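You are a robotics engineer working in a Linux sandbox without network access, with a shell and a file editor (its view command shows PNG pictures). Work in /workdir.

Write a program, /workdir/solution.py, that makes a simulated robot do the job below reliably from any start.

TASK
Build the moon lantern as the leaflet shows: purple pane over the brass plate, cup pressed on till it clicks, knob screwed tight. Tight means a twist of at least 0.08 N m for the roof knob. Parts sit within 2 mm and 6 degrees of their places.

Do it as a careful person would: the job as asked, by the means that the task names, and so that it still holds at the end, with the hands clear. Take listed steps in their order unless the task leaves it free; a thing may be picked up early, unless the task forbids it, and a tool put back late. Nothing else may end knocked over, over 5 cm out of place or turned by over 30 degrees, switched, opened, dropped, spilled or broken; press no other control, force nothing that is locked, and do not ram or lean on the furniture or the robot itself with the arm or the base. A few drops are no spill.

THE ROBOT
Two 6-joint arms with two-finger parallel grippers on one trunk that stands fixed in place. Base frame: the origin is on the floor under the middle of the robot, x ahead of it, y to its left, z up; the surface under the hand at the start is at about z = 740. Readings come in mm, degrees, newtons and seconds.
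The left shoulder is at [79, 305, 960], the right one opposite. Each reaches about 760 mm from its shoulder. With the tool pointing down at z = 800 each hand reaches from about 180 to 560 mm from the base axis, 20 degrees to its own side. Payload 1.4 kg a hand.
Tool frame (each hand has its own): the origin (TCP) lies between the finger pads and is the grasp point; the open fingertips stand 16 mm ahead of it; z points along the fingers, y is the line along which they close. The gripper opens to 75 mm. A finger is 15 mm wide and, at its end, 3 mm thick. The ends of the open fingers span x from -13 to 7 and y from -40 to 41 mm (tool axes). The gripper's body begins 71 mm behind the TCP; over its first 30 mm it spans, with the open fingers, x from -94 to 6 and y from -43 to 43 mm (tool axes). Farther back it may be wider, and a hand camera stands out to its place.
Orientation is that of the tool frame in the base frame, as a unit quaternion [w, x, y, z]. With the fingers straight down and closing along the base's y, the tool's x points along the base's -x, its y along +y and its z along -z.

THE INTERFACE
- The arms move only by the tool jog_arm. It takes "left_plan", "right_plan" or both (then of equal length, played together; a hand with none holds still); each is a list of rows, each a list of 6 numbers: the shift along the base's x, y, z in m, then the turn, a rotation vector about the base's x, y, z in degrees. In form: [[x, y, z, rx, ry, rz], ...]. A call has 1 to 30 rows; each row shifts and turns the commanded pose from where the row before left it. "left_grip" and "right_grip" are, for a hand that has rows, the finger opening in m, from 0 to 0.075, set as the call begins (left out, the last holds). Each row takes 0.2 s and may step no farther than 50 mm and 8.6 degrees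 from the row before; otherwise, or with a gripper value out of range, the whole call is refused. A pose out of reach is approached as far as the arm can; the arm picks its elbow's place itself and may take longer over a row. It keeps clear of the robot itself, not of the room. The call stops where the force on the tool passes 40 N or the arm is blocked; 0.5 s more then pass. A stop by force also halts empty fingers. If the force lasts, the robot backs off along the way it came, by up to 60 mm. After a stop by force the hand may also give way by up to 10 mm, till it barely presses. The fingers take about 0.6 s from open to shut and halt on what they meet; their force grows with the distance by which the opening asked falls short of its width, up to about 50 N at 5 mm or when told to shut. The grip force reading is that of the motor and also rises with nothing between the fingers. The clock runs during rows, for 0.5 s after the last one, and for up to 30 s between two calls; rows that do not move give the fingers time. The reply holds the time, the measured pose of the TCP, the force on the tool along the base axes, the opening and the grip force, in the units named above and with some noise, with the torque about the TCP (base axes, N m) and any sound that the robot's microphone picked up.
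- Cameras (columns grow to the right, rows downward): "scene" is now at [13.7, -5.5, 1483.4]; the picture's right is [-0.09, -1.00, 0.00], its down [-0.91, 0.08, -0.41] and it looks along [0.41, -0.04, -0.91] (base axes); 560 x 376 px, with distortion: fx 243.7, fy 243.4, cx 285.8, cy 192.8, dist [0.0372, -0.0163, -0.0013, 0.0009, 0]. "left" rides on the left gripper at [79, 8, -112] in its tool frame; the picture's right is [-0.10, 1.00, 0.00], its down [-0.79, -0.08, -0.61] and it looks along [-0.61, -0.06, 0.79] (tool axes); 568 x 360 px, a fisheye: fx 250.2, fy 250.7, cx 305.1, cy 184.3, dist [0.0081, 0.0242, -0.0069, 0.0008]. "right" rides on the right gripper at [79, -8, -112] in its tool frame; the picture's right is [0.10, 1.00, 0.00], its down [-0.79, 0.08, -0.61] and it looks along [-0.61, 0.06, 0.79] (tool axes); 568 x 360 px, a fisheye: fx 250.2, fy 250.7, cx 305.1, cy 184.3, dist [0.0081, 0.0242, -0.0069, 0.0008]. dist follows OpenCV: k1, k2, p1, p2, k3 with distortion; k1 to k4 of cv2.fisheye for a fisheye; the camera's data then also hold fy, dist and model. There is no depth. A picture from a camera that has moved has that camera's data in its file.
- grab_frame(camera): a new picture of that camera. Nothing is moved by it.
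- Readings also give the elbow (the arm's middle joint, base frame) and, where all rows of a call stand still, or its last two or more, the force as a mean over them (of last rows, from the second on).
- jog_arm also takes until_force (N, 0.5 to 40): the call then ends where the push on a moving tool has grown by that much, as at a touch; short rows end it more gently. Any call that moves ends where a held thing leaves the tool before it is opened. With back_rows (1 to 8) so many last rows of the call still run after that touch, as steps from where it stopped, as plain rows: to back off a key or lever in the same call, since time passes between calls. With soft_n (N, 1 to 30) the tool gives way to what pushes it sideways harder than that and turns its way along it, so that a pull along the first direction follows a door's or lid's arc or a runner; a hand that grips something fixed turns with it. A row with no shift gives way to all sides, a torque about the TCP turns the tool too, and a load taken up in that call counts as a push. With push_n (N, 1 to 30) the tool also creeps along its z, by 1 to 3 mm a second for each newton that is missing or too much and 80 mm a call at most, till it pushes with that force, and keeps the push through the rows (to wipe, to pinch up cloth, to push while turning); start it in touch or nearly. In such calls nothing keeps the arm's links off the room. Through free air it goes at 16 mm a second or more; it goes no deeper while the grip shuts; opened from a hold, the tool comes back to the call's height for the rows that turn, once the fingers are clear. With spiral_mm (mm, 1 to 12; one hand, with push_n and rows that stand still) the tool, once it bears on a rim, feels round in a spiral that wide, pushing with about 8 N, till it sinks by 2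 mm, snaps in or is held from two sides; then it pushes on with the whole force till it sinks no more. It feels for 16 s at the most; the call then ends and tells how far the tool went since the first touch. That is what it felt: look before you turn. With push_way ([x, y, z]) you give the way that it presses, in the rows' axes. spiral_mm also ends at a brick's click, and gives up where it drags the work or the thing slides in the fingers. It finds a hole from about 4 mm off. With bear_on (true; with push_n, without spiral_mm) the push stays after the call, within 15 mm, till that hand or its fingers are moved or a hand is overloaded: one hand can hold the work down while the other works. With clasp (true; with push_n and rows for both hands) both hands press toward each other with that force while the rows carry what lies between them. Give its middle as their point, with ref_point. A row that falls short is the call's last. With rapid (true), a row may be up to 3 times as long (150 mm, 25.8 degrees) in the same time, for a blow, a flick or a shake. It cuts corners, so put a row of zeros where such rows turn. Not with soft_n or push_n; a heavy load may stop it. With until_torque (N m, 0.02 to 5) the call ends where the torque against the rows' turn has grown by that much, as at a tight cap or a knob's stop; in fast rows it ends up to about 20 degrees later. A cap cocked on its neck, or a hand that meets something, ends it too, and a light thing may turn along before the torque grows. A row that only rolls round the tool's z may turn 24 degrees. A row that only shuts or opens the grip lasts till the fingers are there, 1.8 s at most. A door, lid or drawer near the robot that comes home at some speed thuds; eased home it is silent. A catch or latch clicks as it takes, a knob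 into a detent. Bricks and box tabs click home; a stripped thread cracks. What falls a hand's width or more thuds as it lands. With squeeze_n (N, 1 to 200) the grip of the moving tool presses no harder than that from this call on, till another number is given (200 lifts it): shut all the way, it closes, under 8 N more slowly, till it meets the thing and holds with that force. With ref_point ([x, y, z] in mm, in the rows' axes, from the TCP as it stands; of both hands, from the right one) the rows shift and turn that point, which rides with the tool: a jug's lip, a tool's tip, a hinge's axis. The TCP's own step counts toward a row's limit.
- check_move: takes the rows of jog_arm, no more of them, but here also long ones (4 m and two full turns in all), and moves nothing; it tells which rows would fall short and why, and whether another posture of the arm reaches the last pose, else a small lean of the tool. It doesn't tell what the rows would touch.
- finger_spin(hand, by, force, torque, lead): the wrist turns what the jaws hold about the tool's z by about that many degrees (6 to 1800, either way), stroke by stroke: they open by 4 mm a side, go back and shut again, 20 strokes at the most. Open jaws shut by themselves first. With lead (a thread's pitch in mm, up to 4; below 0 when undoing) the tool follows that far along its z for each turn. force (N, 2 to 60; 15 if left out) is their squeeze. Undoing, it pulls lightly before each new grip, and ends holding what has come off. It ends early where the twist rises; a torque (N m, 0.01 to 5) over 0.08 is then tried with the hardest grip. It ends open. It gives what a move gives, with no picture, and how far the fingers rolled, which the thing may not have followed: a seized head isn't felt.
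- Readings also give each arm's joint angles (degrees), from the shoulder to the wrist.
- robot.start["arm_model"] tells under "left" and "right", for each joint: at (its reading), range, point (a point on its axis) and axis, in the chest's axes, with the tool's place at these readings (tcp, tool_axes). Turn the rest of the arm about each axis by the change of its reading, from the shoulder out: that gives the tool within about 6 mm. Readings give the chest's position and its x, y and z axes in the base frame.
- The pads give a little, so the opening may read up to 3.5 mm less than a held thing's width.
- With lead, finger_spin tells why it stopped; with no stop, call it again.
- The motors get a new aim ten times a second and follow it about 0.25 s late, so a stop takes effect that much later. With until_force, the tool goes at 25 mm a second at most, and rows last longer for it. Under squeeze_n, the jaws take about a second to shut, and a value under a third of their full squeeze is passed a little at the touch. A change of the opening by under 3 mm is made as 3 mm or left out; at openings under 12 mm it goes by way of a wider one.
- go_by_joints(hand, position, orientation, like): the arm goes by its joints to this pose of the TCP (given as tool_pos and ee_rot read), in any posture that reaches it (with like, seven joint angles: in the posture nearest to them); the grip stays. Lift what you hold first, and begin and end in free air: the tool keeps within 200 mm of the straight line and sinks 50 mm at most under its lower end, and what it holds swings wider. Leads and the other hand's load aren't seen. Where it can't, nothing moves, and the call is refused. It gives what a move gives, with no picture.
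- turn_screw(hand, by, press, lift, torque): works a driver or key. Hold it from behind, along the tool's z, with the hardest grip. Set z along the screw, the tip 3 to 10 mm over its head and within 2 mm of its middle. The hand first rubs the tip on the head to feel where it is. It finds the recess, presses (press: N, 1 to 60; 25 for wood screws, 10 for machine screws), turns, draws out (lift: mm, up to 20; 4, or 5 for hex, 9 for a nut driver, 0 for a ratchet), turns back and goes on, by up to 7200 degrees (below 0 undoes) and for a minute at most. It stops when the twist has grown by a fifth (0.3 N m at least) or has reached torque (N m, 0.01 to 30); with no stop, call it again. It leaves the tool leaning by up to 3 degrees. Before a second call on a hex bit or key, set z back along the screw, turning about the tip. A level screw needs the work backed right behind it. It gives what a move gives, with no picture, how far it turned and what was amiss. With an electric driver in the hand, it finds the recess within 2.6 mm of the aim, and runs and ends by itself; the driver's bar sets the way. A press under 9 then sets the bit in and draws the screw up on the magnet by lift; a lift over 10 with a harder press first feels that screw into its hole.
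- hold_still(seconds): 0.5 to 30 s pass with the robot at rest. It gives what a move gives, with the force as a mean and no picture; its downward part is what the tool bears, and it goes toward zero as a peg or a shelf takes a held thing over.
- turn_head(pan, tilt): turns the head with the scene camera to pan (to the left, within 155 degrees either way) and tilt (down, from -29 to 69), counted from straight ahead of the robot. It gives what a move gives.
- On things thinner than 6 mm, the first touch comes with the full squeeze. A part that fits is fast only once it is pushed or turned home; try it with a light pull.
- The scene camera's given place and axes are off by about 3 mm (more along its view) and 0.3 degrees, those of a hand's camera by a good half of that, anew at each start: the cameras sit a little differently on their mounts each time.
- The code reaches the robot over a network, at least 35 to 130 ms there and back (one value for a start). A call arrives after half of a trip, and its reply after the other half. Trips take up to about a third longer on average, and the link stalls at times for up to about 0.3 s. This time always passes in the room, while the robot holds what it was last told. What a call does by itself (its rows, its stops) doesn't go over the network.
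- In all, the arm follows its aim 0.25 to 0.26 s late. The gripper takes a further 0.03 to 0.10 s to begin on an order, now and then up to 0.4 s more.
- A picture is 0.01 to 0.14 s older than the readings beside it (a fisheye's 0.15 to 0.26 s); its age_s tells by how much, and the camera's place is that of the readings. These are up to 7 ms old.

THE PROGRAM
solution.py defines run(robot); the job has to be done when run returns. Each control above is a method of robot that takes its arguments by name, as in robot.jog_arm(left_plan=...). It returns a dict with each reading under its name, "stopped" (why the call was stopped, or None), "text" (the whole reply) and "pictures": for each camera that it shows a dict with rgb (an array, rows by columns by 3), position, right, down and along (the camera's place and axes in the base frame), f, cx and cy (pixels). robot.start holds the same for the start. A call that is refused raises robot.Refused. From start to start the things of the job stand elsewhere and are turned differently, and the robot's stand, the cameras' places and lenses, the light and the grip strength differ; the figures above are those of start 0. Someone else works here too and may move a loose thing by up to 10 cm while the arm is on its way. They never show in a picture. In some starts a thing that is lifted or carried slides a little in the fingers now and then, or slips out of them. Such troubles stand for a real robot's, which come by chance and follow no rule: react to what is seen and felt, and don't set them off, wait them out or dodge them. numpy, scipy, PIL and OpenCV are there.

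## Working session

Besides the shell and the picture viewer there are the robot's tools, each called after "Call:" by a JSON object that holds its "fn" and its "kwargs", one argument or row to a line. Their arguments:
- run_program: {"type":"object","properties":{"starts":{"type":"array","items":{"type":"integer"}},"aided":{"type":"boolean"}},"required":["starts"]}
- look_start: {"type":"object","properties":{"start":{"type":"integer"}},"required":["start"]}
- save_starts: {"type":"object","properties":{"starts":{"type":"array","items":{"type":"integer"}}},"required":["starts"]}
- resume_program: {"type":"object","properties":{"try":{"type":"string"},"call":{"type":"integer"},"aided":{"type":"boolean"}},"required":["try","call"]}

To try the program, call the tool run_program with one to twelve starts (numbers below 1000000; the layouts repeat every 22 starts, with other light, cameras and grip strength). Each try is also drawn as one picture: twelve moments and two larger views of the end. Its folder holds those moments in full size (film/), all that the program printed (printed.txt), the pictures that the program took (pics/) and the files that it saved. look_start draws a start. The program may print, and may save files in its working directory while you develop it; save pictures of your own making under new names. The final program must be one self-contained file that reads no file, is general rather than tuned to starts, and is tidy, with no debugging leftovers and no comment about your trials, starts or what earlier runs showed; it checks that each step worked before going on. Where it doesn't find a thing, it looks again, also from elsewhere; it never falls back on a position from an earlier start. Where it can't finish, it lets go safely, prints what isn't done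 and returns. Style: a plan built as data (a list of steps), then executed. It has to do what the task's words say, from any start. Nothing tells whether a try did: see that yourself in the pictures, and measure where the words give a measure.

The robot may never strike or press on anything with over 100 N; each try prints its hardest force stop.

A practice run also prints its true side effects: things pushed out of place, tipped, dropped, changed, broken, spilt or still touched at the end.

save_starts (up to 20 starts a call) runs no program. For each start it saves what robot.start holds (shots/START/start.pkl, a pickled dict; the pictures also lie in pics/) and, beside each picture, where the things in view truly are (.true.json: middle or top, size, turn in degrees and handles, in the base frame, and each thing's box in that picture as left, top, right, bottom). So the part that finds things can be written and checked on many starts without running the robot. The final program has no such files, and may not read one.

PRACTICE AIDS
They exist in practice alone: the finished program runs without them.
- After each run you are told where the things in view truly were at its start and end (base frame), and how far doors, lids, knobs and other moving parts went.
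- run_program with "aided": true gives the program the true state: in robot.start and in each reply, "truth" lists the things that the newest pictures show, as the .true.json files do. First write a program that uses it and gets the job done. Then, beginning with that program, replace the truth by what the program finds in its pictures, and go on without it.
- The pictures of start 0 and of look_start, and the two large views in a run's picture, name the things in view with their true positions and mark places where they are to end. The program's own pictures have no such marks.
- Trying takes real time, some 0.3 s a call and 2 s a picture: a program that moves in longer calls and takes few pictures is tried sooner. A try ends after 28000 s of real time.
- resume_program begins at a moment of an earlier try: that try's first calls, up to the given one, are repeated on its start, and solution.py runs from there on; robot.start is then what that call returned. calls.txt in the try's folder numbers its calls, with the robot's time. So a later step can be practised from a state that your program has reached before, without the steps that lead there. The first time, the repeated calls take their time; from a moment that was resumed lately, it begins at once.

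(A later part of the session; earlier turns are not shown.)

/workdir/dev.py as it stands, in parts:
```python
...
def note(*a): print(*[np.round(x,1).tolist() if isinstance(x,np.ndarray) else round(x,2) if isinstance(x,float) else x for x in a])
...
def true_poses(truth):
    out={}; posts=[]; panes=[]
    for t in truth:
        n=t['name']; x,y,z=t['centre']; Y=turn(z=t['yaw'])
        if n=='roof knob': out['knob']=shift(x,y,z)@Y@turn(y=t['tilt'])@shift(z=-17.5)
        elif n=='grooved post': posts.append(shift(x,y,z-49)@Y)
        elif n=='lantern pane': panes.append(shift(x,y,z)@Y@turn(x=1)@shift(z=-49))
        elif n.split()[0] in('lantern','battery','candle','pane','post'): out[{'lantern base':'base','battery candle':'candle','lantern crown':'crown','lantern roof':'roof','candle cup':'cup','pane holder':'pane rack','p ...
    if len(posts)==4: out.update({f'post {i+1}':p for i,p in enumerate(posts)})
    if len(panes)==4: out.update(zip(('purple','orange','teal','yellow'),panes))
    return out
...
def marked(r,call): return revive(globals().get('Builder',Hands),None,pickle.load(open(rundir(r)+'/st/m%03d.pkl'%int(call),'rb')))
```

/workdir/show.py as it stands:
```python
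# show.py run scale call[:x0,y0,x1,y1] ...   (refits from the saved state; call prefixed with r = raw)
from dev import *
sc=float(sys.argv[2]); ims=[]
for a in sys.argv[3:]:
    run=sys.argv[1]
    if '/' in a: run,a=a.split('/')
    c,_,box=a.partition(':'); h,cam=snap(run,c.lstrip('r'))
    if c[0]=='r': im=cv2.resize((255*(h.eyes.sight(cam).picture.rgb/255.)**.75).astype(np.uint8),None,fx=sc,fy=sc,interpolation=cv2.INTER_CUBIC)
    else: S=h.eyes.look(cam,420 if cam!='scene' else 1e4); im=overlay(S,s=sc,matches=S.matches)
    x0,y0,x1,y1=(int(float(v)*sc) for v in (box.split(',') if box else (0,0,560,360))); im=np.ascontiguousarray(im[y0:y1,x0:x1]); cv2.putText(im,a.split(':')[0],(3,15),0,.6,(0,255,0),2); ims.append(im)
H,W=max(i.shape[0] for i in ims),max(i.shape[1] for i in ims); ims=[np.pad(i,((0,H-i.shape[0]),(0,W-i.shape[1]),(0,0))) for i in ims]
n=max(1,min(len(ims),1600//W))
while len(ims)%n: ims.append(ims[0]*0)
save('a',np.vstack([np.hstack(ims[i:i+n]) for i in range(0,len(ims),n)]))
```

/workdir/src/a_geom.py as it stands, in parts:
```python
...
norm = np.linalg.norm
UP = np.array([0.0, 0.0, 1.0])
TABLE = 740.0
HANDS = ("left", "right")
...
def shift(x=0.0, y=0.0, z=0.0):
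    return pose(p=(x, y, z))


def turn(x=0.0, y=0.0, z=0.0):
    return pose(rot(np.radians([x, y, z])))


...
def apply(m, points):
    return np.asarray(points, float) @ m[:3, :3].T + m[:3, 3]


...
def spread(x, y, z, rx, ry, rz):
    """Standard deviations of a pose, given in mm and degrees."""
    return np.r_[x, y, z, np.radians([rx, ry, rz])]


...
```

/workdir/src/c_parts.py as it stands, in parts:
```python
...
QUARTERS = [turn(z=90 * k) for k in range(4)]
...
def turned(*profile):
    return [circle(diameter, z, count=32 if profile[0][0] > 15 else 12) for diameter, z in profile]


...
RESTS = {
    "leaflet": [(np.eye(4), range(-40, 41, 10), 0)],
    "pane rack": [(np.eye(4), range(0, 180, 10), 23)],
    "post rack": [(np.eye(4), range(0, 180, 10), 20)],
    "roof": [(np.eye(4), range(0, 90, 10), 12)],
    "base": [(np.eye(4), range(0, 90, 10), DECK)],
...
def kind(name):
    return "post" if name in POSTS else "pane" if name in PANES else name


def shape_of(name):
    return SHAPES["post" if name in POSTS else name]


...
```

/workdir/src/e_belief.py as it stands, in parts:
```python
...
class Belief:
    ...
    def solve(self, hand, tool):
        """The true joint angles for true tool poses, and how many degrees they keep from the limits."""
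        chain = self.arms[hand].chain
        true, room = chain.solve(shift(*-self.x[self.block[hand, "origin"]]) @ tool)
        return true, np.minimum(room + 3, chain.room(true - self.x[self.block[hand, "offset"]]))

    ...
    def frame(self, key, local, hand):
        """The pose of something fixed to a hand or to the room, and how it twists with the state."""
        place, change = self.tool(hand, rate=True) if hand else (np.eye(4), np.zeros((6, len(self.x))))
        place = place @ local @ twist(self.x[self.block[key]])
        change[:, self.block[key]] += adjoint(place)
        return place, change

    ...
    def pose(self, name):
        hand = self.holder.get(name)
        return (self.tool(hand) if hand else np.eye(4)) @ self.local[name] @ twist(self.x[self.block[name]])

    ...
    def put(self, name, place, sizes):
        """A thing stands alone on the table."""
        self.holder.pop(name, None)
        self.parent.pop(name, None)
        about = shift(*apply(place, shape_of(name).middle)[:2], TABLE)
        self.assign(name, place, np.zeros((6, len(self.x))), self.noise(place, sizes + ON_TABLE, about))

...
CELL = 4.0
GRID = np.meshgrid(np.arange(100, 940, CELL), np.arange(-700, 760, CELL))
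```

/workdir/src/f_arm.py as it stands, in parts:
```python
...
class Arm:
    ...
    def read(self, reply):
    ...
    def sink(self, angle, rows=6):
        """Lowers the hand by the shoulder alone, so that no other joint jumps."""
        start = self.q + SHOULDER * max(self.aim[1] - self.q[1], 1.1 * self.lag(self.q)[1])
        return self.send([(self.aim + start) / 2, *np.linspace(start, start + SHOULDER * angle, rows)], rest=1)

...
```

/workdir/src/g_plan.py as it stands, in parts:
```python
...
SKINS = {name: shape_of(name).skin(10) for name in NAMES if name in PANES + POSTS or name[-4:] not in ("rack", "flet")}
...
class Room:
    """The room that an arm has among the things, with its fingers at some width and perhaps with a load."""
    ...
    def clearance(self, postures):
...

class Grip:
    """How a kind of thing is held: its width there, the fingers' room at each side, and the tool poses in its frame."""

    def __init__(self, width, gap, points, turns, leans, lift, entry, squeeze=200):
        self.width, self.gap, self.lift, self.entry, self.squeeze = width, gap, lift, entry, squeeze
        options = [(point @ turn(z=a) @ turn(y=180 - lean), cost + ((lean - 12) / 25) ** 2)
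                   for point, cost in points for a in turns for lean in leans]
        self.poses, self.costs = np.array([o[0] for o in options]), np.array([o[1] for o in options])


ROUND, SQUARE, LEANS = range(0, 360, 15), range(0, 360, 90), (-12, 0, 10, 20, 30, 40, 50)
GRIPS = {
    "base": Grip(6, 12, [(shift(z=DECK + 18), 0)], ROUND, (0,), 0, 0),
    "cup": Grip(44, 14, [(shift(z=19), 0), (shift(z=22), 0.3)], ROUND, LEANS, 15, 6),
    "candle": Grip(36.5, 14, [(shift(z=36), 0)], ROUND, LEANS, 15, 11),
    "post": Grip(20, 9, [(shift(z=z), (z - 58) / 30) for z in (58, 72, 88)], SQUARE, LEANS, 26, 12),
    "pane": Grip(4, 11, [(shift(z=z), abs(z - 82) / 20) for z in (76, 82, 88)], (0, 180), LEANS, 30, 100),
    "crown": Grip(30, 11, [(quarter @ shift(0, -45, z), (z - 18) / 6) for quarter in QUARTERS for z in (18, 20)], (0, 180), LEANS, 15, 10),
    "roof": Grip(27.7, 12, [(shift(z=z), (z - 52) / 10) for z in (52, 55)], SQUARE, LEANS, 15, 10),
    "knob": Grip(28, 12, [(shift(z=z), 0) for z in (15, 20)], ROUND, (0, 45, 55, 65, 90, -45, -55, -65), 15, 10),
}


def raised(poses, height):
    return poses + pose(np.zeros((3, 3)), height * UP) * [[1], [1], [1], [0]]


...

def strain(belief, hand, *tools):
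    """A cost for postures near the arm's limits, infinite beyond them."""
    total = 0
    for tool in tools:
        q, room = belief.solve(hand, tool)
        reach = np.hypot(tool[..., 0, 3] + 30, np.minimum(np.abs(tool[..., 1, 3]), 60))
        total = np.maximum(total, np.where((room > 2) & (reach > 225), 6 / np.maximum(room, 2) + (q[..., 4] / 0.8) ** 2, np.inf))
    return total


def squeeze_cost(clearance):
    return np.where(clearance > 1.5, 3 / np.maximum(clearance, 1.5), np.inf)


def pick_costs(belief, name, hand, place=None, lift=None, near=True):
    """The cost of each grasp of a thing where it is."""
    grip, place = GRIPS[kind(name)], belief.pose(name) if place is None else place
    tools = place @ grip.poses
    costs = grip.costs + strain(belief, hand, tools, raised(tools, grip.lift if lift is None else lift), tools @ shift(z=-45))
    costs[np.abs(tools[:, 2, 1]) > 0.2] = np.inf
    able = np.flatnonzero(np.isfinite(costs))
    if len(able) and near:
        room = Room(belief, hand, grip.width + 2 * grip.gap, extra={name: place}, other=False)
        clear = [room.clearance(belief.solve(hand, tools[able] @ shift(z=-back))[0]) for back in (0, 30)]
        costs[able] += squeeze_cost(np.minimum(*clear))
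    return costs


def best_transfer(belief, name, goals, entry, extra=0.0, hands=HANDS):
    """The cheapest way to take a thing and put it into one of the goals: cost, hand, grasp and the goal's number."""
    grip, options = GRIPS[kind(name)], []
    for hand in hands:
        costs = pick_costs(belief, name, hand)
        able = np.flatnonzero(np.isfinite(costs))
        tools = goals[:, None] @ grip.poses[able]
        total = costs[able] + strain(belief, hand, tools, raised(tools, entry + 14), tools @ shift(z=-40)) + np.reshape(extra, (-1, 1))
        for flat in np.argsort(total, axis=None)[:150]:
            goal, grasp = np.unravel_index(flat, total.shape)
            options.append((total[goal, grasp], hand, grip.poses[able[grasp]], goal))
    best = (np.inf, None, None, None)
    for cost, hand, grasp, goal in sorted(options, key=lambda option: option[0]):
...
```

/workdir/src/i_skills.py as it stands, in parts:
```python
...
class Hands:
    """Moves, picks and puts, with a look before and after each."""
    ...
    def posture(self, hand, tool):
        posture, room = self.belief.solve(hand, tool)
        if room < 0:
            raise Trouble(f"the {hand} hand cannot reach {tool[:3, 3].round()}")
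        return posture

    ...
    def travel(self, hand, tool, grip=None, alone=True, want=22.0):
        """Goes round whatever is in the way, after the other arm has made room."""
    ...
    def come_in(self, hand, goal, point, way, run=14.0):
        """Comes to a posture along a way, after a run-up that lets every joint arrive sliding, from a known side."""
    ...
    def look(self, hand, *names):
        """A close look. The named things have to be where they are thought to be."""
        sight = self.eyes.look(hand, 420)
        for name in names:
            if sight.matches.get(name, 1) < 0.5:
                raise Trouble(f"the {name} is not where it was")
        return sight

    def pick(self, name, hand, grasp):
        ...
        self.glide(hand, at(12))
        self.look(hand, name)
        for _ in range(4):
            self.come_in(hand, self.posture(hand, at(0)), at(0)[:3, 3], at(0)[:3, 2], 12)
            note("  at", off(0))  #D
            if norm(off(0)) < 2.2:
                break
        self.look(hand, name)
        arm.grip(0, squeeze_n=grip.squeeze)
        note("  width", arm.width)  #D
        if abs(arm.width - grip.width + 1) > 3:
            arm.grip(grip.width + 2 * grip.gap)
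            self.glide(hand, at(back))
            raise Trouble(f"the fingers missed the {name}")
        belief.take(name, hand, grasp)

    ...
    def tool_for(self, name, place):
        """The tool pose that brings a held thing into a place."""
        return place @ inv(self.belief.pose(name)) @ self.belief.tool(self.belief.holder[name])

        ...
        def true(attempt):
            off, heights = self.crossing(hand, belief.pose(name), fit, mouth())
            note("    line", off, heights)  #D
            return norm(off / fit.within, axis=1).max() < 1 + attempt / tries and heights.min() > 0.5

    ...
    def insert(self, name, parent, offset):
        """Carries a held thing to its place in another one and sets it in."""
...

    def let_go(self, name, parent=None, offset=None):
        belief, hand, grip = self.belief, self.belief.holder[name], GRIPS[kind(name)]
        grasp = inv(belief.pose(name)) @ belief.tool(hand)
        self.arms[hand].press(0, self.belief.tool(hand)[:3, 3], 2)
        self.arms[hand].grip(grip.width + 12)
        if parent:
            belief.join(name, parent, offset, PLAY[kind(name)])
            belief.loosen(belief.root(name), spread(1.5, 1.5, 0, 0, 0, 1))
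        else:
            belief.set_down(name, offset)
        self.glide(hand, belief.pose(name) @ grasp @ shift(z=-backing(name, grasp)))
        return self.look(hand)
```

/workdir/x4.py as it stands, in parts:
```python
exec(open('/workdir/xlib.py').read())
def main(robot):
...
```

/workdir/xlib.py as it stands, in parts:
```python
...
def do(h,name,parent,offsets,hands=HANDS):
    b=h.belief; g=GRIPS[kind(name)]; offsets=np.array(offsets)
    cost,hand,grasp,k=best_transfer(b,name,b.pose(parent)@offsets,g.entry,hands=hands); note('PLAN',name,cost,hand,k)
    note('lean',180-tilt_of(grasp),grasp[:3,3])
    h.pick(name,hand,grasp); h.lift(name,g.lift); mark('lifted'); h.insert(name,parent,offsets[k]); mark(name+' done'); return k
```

```bash
cd /workdir && grep -v "low:\| line " runs/021_start0/notes.txt | cut -c1-220
```

```text
[195] PLAN purple 2.05 right 1
[195] lean 10.0 [0.0,0.0,82.0]
[195] travel left [130.0,560.0,1000.0] 1 0
[196] travel right [377.0,-386.0,884.0] 1 0
[198] pick purple [4.1,-4.3,3.8]
[202]   at [1.4,1.1,-0.7]
[204]   width 3.1
[206] ==== MARK lifted cpu 2
[206] travel right [427.0,-84.0,968.0] 2 0
[224]      dip [[0.7,0.8],[0.8,0.3]] [7.5,-2.2]
[225]      dip [[0.8,1.1],[1.0,0.3]] [3.0,-6.1]
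[226]      dip [[1.0,1.3],[1.6,0.2]] [-5.3,-13.2]
[227]    down [-1.5,-0.5,88.3,-0.6,0.2,-0.1] base(391,-50,754/65/0) pane(432,-70,899/64/1)
[228]    down [0.1,-1.5,41.6,-0.5,0.2,-0.1] base(391,-50,754/65/0) post(411,-111,811/64/1) pane(431,-71,851/64/1)
[230]    press 3 [-0.2,-0.8,-0.2,-0.5,0.1,-0.2] base(391,-50,754/65/0) pane(432,-70,811/64/1)
[234]    after [-0.0,-0.0,0.0,-0.0,-0.0,-0.1] base(391,-50,754/65/0) pane(431,-70,811/64/0)
[234] ==== MARK purple done cpu 4
[234] PLAN orange 2.62 right 0
[234] lean 20.0 [0.0,0.0,82.0]
[234] travel right [272.0,-345.0,885.0] 2 0
[237] pick orange [1.2,0.3,-2.4]
[240]   at [-0.7,1.0,-0.4]
[242]   width 3.1
[244] ==== MARK lifted cpu 5
[244] travel right [403.0,-8.0,968.0] 2 0
[259]      dip [[-0.6,-0.9],[0.5,-0.6]] [4.7,-6.0]
[260]      dip [[-0.5,-0.8],[0.7,-0.2]] [-4.7,-14.8]
[261]    down [-0.7,0.1,88.9,0.1,0.2,-0.1] base(391,-50,754/65/0) pane(431,-70,811/64/0) pane(410,-11,900/-26/1)
[262]    down [-0.4,-0.7,44.7,-0.3,0.3,-0.1] base(391,-50,754/65/0) pane(431,-70,811/64/0) pane(411,-10,855/-26/0)
[264]    press 3 [1.2,-0.1,-0.2,-0.2,0.0,-0.1] base(391,-50,754/65/0) pane(431,-70,811/64/0) pane(410,-11,811/-26/1)
[268]    after [0.0,0.0,0.0,-0.1,-0.0,-0.0] base(391,-50,754/65/0) pane(431,-70,811/64/0) pane(410,-10,811/-26/0)
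[268] ==== MARK orange done cpu 8
[268] PLAN yellow 2.11 right 1
[268] lean 10.0 [0.0,0.0,82.0]
[268] travel right [323.0,-371.0,884.0] 2 0
[270] pick yellow [1.2,1.9,-3.7]
[273]   at [-0.5,0.5,-0.6]
[275]   width 3.1
[277] ==== MARK lifted cpu 9
[277] travel right [364.0,-90.0,969.0] 2 0
[291]      dip [[-0.8,-0.9],[-0.2,-0.2]] [7.6,-2.5]
[292]      dip [[-1.0,-1.1],[-0.3,-0.4]] [4.2,-5.5]
[293]      dip [[-0.5,-1.4],[0.3,-0.3]] [-1.0,-10.1]
[294]      dip [[-0.8,-1.6],[0.2,-0.4]] [-4.3,-13.1]
[295]    down [0.5,0.3,88.8,0.1,0.0,-0.0] base(391,-50,754/65/0) post(411,-111,811/64/1) post(330,-72,811/-25/1) pane(431,-70,811/65/0) pane(371,-93,898/-26/1)
[296]    down [-0.4,-0.7,44.1,-0.0,0.1,-0.1] base(391,-50,754/65/0) post(412,-111,811/64/1) pane(432,-70,811/65/0) pane(372,-92,853/-26/1)
[298]    press 3 [1.0,-0.2,1.0,-0.1,0.1,0.0] base(391,-50,754/65/0) post(412,-111,811/65/1) pane(431,-70,811/65/0) pane(372,-92,811/-26/1)
[302]    after [0.0,-0.0,0.0,0.0,0.0,-0.1] base(391,-50,754/65/0) pane(431,-70,811/65/0) pane(371,-91,811/-25/0)
[302] ==== MARK yellow done cpu 12
[302] PLAN teal 2.13 right 0
[302] lean 10.0 [0.0,0.0,82.0]
[302] travel right [431.0,-402.0,884.0] 2 0
[304] pick teal [-1.3,1.2,-0.5]
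[307]   at [0.3,-0.2,-1.1]
[309]   width 3.1
[311] ==== MARK lifted cpu 13
[311] travel right [347.0,-45.0,969.0] 3 0
[321]      dip [[-1.0,0.6],[-1.3,0.2]] [6.7,-2.9]
[322]      dip [[-1.2,0.7],[-1.2,0.3]] [1.3,-7.4]
[323]      dip [[-1.3,0.6],[-1.0,-0.0]] [-4.0,-11.8]
[324]    down [0.0,-0.5,87.8,-0.2,-0.0,0.3] base(391,-50,754/65/0) post(330,-72,811/-25/1) pane(410,-10,811/-26/0) pane(350,-32,899/65/0) pane(371,-92,811/-25/0)
[325]    down [-0.4,0.2,43.1,-0.0,0.1,0.0] base(391,-50,754/65/0) post(331,-72,811/-26/1) pane(410,-10,811/-26/0) pane(350,-32,854/65/0) pane(371,-92,811/-25/0)
[327]    press 3 [-0.4,-0.3,-1.2,-0.1,0.3,0.0] base(391,-50,754/65/0) pane(410,-10,811/-26/0) pane(350,-32,811/65/0) pane(371,-91,811/-25/0)
[331]    after [-0.1,0.1,0.0,-0.1,-0.0,-0.1] base(391,-50,754/65/0) pane(410,-10,811/-26/0) pane(350,-32,811/65/0) pane(371,-91,811/-25/0)
[331] ==== MARK teal done cpu 14
[331] PLAN crown 2.82 left 1
[331] lean 10.0 [0.0,-45.0,20.0]
[331] travel right [130.0,-560.0,1000.0] 2 0
[332] travel left [321.0,169.0,790.0] 1 0
[334] pick crown [0.2,-4.2,0.3]
[338]   at [-0.6,1.1,0.0]
[340]   width 29.2
[342] ==== MARK lifted cpu 16
[342] travel left [408.0,-12.0,911.0] 2 0
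[354]      dip [[0.9,0.4],[0.9,0.6]] [-4.6,-3.6]
[355]    press 4 [1.3,-0.7,1.0,-1.0,-1.4,0.1] base(391,-50,754/65/0) pane(431,-70,811/65/0) pane(410,-10,811/-25/0) pane(350,-32,811/65/0) pane(371,-91,811/-25/0) crow(390,-50,870/-25/1)
[356]    press 8 [1.3,-0.8,-2.0,-1.1,-1.5,0.1] base(391,-50,754/65/0) pane(431,-70,811/65/0) pane(410,-10,811/-25/0) pane(350,-32,811/65/0) pane(371,-91,811/-25/0) crow(390,-50,868/-25/0)
[360]    after [0.4,-0.0,-0.0,-0.0,0.0,0.1] base(391,-50,754/65/0) pane(431,-70,811/65/0) pane(410,-10,811/-25/0) pane(350,-32,811/65/0) pane(371,-91,811/-25/0) crow(390,-50,868/-25/0)
[360] ==== MARK crown done cpu 18
[360] PLAN roof 2.34 right 2
[360] lean 10.0 [0.0,0.0,55.0]
[360] travel left [130.0,560.0,1000.0] 1 0
[361] travel right [391.0,-224.0,842.0] 1 0
[363] pick roof [-1.7,6.0,1.9]
[367]   at [2.1,-1.7,-0.6]
[368]   at [0.8,-0.7,-1.3]
[370]   width 27.5
[372] ==== MARK lifted cpu 20
[372] travel right [389.0,-52.0,949.0] 2 0
[381]      dip [[-0.1,-0.7],[0.1,-0.3]] [-4.1,-6.6]
[382]    press 4 [0.4,-1.4,3.0,-1.6,0.7,-0.1] base(391,-50,754/65/0) pane(431,-70,811/65/0) pane(410,-9,811/-25/0) pane(350,-32,811/65/0) pane(371,-91,811/-25/0) crow(390,-50,868/-25/0) roof(391,-50,901/-115/2)
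[383]    press 8 [0.8,-0.2,1.5,-1.5,0.6,-0.0] base(391,-50,754/65/0) post(451,-29,811/155/1) pane(432,-70,811/65/0) pane(410,-9,811/-25/0) pane(350,-31,811/65/0) pane(371,-91,811/-25/0) crow(391,-50,869/-25/1) roof(392,-
[387]    after [0.6,0.0,0.5,-0.0,0.1,-0.1] base(391,-50,754/65/0) pane(431,-70,811/65/0) pane(410,-9,811/-25/0) pane(350,-31,811/65/0) pane(371,-91,811/-25/0) crow(391,-50,868/-25/0) roof(391,-50,899/-115/0)
[387] ==== MARK roof done cpu 22
```

```bash
cd /workdir
python show.py 021 2 r387 384 r331 2>&1 | tail -3; ls runs/021_start0/st | tail -8; ls runs/021_start0/film
```

```text
    st,cam,data=pickle.load(open(rundir(r)+'/st/p%03d.pkl'%int(call),'rb')); return revive(cls or globals().get('Builder',Hands),Still(cam,data),pickle.loads(st)),cam
                            ~~~~^^^^^^^^^^^^^^^^^^^^^^^^^^^^^^^^^^^^^^^^^^
FileNotFoundError: [Errno 2] No such file or directory: '/workdir/runs/021_start0/st/p384.pkl'
p363.pkl
p366.pkl
p369.pkl
p372.pkl
p374.pkl
p376.pkl
p380.pkl
p387.pkl
00_371s.png
01_392s.png
02_439s.png
03_465s.png
04_519s.png
05_549s.png
06_609s.png
07_642s.png
08_716s.png
09_756s.png
10_840s.png
11_843s.png
```

View /workdir/runs/021_start0/film.png

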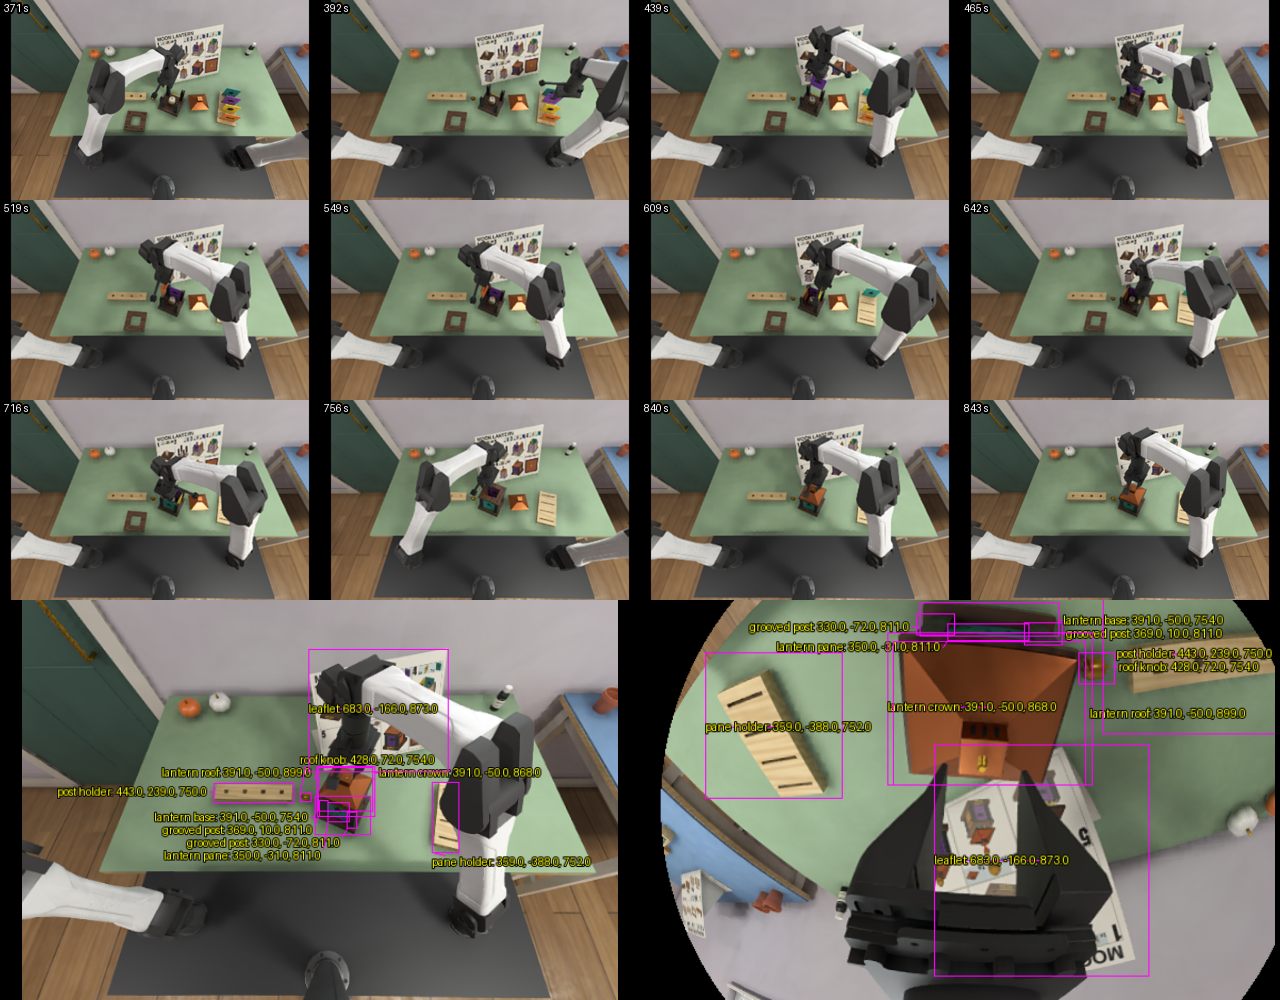

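```bash
cd /workdir && python - <<'E'
s=open('/workdir/src/g_plan.py').read()
a=s.index('class Grip:'); b=s.index('def raised(')
s=s[:a]+'''class Grip:
    """How a kind of thing is held: its width there, the fingers' room at each side, and the tool poses in its frame."""

    def __init__(self, width, gap, points, turns, leans, lift, entry, back=0.0):
        self.width, self.gap, self.lift, self.entry = width, gap, lift, entry
        options = [(point @ turn(z=a) @ turn(y=180 - lean) @ shift(z=-back), cost + ((lean - 12) / 25) ** 2 * (not back))
                   for point, cost in points for a in turns for lean in leans]
        self.poses, self.costs = np.array([o[0] for o in options]), np.array([o[1] for o in options])


ROUND, SQUARE, LEANS = range(0, 360, 15), range(0, 360, 90), (-12, 0, 10, 20, 30, 40, 50)
GRIPS = {
    "cup": Grip(44, 14, [(shift(z=19), 0), (shift(z=22), 0.3)], ROUND, LEANS, 15, 6),
    "candle": Grip(36.5, 14, [(shift(z=36), 0)], ROUND, LEANS, 15, 11),
    "post": Grip(20, 9, [(shift(z=z), (z - 58) / 30) for z in (58, 72, 88)], SQUARE, LEANS, 26, 12),
    "pane": Grip(4, 11, [(shift(z=z), abs(z - 82) / 20) for z in (76, 82, 88)], (0, 180), LEANS, 30, 100),
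    "crown": Grip(30, 11, [(quarter @ shift(0, -45, z), (z - 18) / 6) for quarter in QUARTERS for z in (18, 20)], (0, 180), LEANS, 15, 10),
    "roof": Grip(27.7, 12, [(shift(z=z), (z - 52) / 10) for z in (52, 55)], SQUARE, LEANS, 15, 10),
    "knob": Grip(28, 12, [(shift(z=13), 0)], range(0, 360, 30), (-135, -120, -105, -90, -75, -60, -45, 0, 45, 60, 75, 90, 105, 120, 135), 15, 10, 7),
}


'''+s[b:]
a=s.index('def strain(')
s=s[:a]+'''def strain(belief, hand, *tools):
    """A cost for postures near the arm's limits, infinite beyond them."""
    total = 0
    for tool in tools:
        q, room = belief.solve(hand, tool)
        reach = np.hypot(tool[..., 0, 3] + 30, np.minimum(np.abs(tool[..., 1, 3]), 60))
        total = np.maximum(total, np.where((room > 2) & (reach > 225), 6 / np.maximum(room, 2) + (q[..., 4] / 0.8) ** 2, np.inf))
    return total


def squeeze_cost(clearance):
    return np.where(clearance > 1.5, 3 / np.maximum(clearance, 1.5), np.inf)


def reach_costs(belief, name, hand, places, rise, able=True):
    """For each place of a thing and each grasp: what it costs to hold it there, to raise it and to draw back."""
    grip = GRIPS[kind(name)]
    axes = np.einsum("pi,gij->pgj", places[:, 2, :3], grip.poses[:, :3, :3])
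    rows, columns = np.nonzero((np.abs(axes[..., 1]) < 0.28) & (axes[..., 2] < -0.45) & able)
    tools, costs = places[rows] @ grip.poses[columns], np.full(axes.shape[:2], np.inf)
    costs[rows, columns] = strain(belief, hand, tools, raised(tools, rise), tools @ shift(z=-42))
    if name == "knob":
        costs += (axes[..., 1] / 0.2) ** 2 + 8 * (1 + axes[..., 2]) ** 2
    return costs


def pick_costs(belief, name, hand):
    """The cost of each grasp of a thing where it is. For a held thing, only the grasp that it is in counts."""
    grip, place = GRIPS[kind(name)], belief.pose(name)
    costs = grip.costs + reach_costs(belief, name, hand, place[None], grip.lift)[0]
    able = np.flatnonzero(np.isfinite(costs))
    if len(able):
        room = Room(belief, hand, grip.width + 2 * grip.gap, other=False)
        clear = [room.clearance(belief.solve(hand, place @ grip.poses[able] @ shift(z=-back))[0]) for back in (0, 30)]
        costs[able] += squeeze_cost(np.minimum(*clear))
    return costs


def fitting_grasps(name):
    """The grasps in which a thing can be fitted: the knob has to be held along its axis to be turned."""
    return GRIPS[kind(name)].poses[:, 2, 2] < (-0.99 if name == "knob" else 1)


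def best_transfer(belief, name, goals, onward=None):
    """The cheapest way to take a thing to one of the goals: cost, hand, grasp and the goal's number.

    The goals are its places in the lantern, or, where their onward costs are given, places on the table."""
    grip, options = GRIPS[kind(name)], []
    for hand in HANDS:
        costs = pick_costs(belief, name, hand)
        if onward is None:
            total = costs + reach_costs(belief, name, hand, goals, grip.entry + 20, np.isfinite(costs) & fitting_grasps(name))
        else:
            total = costs + reach_costs(belief, name, hand, goals, 20, np.isfinite(costs)) + onward[:, None]
        for flat in np.argsort(total, axis=None)[:150]:
            goal, grasp = np.unravel_index(flat, total.shape)
            options.append((total[goal, grasp], hand, grip.poses[grasp], goal))
    best = (np.inf, None, None, None)
    for cost, hand, grasp, goal in sorted(options, key=lambda option: option[0]):
        if cost + 0.6 >= best[0]:
            break
        room = Room(belief, hand, grip.width + 12, extra={name: goals[goal]}, other=False)
        tool = goals[goal] @ grasp
        cost += squeeze_cost(room.clearance(belief.solve(hand, np.array([tool, tool @ shift(z=-30)]))[0]).min())
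        if cost < best[0]:
            best = (cost, hand, grasp, goal)
    return best


# ---------------------------------------------------------------- places on the table

def distance_map(bodies):
    """How far each cell of the grid is from the ground that the bodies cover."""
    free = np.ones(GRID[0].shape, np.uint8)
    for place, shape in bodies:
        cells = (apply(place, np.vstack(shape.corners))[:, :2] - [GRID[0][0, 0], GRID[1][0, 0]]) / CELL
        cv2.fillConvexPoly(free, cv2.convexHull(np.rint(cells).astype(np.int32)), 0)
    return CELL * cv2.distanceTransform(free, cv2.DIST_L2, 5)


def resting_places(belief, name, table, keep_out=(), count=40):
    """Poses in which a thing can be put down on free table, and a cost for how crowded each is."""
    radius = norm(np.vstack(shape_of(name).corners)[:, :2], axis=1).max() + 8 * (name == "knob")
    others = [(belief.pose(n), shape_of(n)) for n in belief.local if n != name and n not in belief.holder]
    room = np.minimum(distance_map(others + list(keep_out)), table + 12) - radius
    spans = [np.hypot(GRID[0] - arm.chain.origin[0], GRID[1] - arm.chain.origin[1]) for arm in belief.arms.values()]
    crowding = np.where((room > 8) & (table > radius), 25 / np.clip(room, 8, 60), np.inf)
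    merit = crowding + np.abs(np.minimum(*spans) - 370) / 100 + np.maximum(*spans) / 400 + np.maximum(270 - GRID[0], 0) / 20
    places, costs = [], []
    for _ in range(count):
        cell = np.unravel_index(merit.argmin(), merit.shape)
        if np.isfinite(merit[cell]):
            for rest, _, _ in RESTS[name]:
                spot, centred = shift(GRID[0][cell], GRID[1][cell], TABLE), shift(*-apply(rest, shape_of(name).middle)[:2]) @ rest
                places += [spot @ turn(z=yaw) @ centred for yaw in range(0, 360, 30)]
                costs += [crowding[cell]] * 12
            merit[np.hypot(GRID[0] - GRID[0][cell], GRID[1] - GRID[1][cell]) < 45] = np.inf
    return np.reshape(places, (-1, 4, 4)), np.array(costs)


def onward_costs(belief, name, places, crowding, goals):
    """What it costs to get a thing from each place into one of the goals, at once or by way of another place."""
    grip = GRIPS[kind(name)]
    there = np.hstack([reach_costs(belief, name, hand, places, 20) + grip.costs for hand in HANDS]) + crowding[:, None]
    home = np.hstack([reach_costs(belief, name, hand, goals, grip.entry + 20, fitting_grasps(name)).min(0) for hand in HANDS])
    direct = (there + home).min(1)
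    return crowding + np.minimum(direct, 4 + (there + (there + direct[:, None]).min(0)).min(1))
'''
open('/workdir/src/g_plan.py','w').write(s)

s=open('/workdir/src/i_skills.py').read()
s=s.replace("arm.grip(0, squeeze_n=grip.squeeze)","arm.grip(0, squeeze_n=200)")
a=s.index('    def let_go(')
s=s[:a]+'''    def put_down(self, name, place):
        """Carries a held thing to a place on the table."""
        belief, hand = self.belief, self.belief.holder[name]
        arm, middle = self.arms[hand], apply(place, shape_of(name).middle)

        def height():
            return apply(belief.pose(name), SKINS[name])[:, 2].min() - TABLE

        self.travel(hand, self.tool_for(name, shift(z=18) @ place))
        self.look(hand, name)
        self.come_in(hand, self.posture(hand, self.tool_for(name, shift(z=4) @ place)), middle, -UP)
        for _ in range(4):
            before = height()
            arm.sink((max(before, 0) + 3) / norm((middle - arm.chain.origin)[:2]))
            note("   sink", before, height())  #D
            if height() < 2.5 and before - height() < 1:
                break
        middle_now = apply(belief.pose(name), shape_of(name).middle)
        self.let_go(name, offset=shift(*(middle_now - middle)[:2]) @ place)

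'''+s[a:]
open('/workdir/src/i_skills.py','w').write(s)
s=open('/workdir/xlib.py').read()
s=s.replace("best_transfer(b,name,b.pose(parent)@offsets,g.entry,hands=hands); note('PLAN'","best_transfer(b,name,b.pose(parent)@offsets); note('PLAN'")
open('/workdir/xlib.py','w').write(s)
E
cat > t13.py <<'E'
from dev import *
h=marked('021',387); b=h.belief
for a in h.arms.values(): a.reply={}
b.put('knob',true_poses([dict(name='roof knob',centre=[428,72,754],yaw=83,tilt=90)])['knob'],spread(1,1,0,0,0,2))
goals=np.array([b.pose('roof')@shift(z=56)@turn(z=a) for a in ROUND])
t=time.time(); print(best_transfer(b,'knob',goals)[:2],time.time()-t)
for hand in HANDS: print(reach_costs(b,'knob',hand,goals,30,fitting_grasps('knob')).min(1))
P,c=resting_places(b,'knob',h.eyes.table); print(len(P),time.time()-t)
o=onward_costs(b,'knob',P,c,goals); print(time.time()-t,o.min(),np.isfinite(o).mean())
r=best_transfer(b,'knob',P,o); print(time.time()-t,r[:2]); print(r[2]); print(P[r[3]],o[r[3]])
E
python t13.py; grep -h "roof knob" -r shots/0/pics/*scene*true.json | head -2; python - <<'E'
import json,glob
for s in range(0,22,5):
  for t in json.load(open(glob.glob(f'/workdir/shots/{s}/pics/*scene.true.json')[0])) if 1 else []:
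    if isinstance(t,dict) and t['name']=='roof knob': print(t)
E
```

```text
(inf, None) 0.04613232612609863
[inf inf inf inf inf inf inf inf inf inf inf inf inf inf inf inf inf inf inf inf inf inf inf inf]
[1.01 0.85 1.01 0.85 1.01 0.85 1.01 0.85 1.01 0.85 1.01 0.85 1.01 0.85 1.01 0.85 1.01 0.85 1.01 0.85 1.01 0.85 1.01 0.85]
960 0.13519072532653809
0.4505646228790283 1.8085231593742983 0.9260416666666667
1.1952295303344727 (np.float64(12.438103106274957), 'left')
[[-0.5   0.    0.87 -6.06]
 [ 0.    1.    0.    0.  ]
 [-0.87  0.   -0.5  16.5 ]
 [ 0.    0.    0.    1.  ]]
[[ -0.     0.87  -0.5  296.75]
 [ -0.    -0.5   -0.87 139.16]
 [ -1.     0.     0.   754.  ]
 [  0.     0.     0.     1.  ]] 8.85441160873769
{"time_s": 0.0, "things": [{"name": "lantern base", "centre": [391.0, -50.0, 754.0], "size": [132.0, 132.0, 28.0], "yaw": 65.0, "tilt": 0, "foot_top_z": [740.0, 768.0], "box": [265, 155, 315, 202]}, {"name": "battery candle", "centre": [309.0, 343.0, 771.0], "size": [37.0, 37.0, 62.0], "yaw": -12.0, "tilt": 0, "foot_top_z": [740.0, 802.0], "box": [159, 202, 176, 216]}, {"name": "grooved post", "centre": [444.0, 329.0, 809.0], "size": [20.0, 20.0, 122.0], "yaw": -91.0, "tilt": 0, "foot_top_z": [748.0, 870.0], "box": [159, 152, 180, 174]}, {"name": "grooved post", "centre": [444.0, 269.0, 809.0], "size": [20.0, 20.0, 122.0], "yaw": -1.0, "tilt": 0, "foot_top_z": [748.0, 870.0], "box": [179, 151, 198, 173]}, {"name": "grooved post", "centre": [443.0, 209.0, 809.0], "size": [20.0, 20.0, 122.0], "yaw": -91.0, "tilt": 0, "foot_top_z": [748.0, 870.0], "box": [199, 150, 216, 172]}, {"name": "grooved post", "centre": [442.0, 149.0, 809.0], "size": [20.0, 20.0, 122.0], "yaw": -1.0, "tilt": 0, "foot_top_z": [748.0, 870.0], "box": [220, 148, 234, 171]}, {"name": "lantern pane",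 "centre": [384.0, -394.0, 797.0], "size": [79.0, 4.0, 98.0], "yaw": -105.0, "tilt": 2, "foot_top_z": [748.0, 846.0], "box": [381, 154, 417, 172]}, {"name": "lantern pane", "centre": [276.0, -365.0, 797.0], "size": [79.0, 4.0, 98.0], "yaw": -105.0, "tilt": 3, "foot_top_z": [748.0, 846.0], "box": [380, 187, 419, 203]}, {"name": "lantern pane", "centre": [438.0, -409.0, 797.0], "size": [79.0, 4.0, 98.0], "yaw": -105.0, "tilt": 2, "foot_top_z": [748.0, 846.0], "box": [381, 139, 417, 157]}, {"name": "lantern pane", "centre": [330.0, -380.0, 797.0], "size": [79.0, 4.0, 98.0], "yaw": -105.0, "tilt": 2, "foot_top_z": [748.0, 846.0], "box": [380, 170, 418, 186]}, {"name": "lantern crown", "centre": [277.0, 168.0, 746.0], "size": [120.0, 120.0, 12.0], "yaw": -95.0, "tilt": 0, "foot_top_z": [740.0, 752.0], "box": [203, 198, 245, 234]}, {"name": "lantern roof", "centre": [402.0, -220.0, 773.0], "size": [112.0, 112.0, 67.0], "yaw": -86.0, "tilt": 0, "foot_top_z": [740.0, 807.0], "box": [320, 154, 360, 188]}, {"name": "candle cup", "centre": [250.0, -261.0, 750.0], "size": [44.0, 44.0, 20.0], "yaw": 2.0, "tilt": 0, "foot_top_z": [740.0, 760.0], "box": [353, 204, 368, 220]}, {"name": "roof knob", "centre": [428.0, 72.0, 754.0], "size": [28.0, 28.0, 35.0], "yaw": 83.0, "tilt": 90, "foot_top_z": [740.0, 768.0], "box": [248, 166, 259, 175]}, {"name": "pane holder", "centre": [359.0, -388.0, 752.0], "size": [104.0, 216.0, 24.0], "yaw": -105.0, "tilt": 0, "foot_top_z": [740.0, 764.0], "box": [373, 147, 410, 212]}, {"name": "post holder", "centre": [443.0, 239.0, 750.0], "size": [250.0, 56.0, 20.0], "yaw": -91.0, "tilt": 0, "foot_top_z": [740.0, 760.0], "box": [165, 160, 242, 182]}]}
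```

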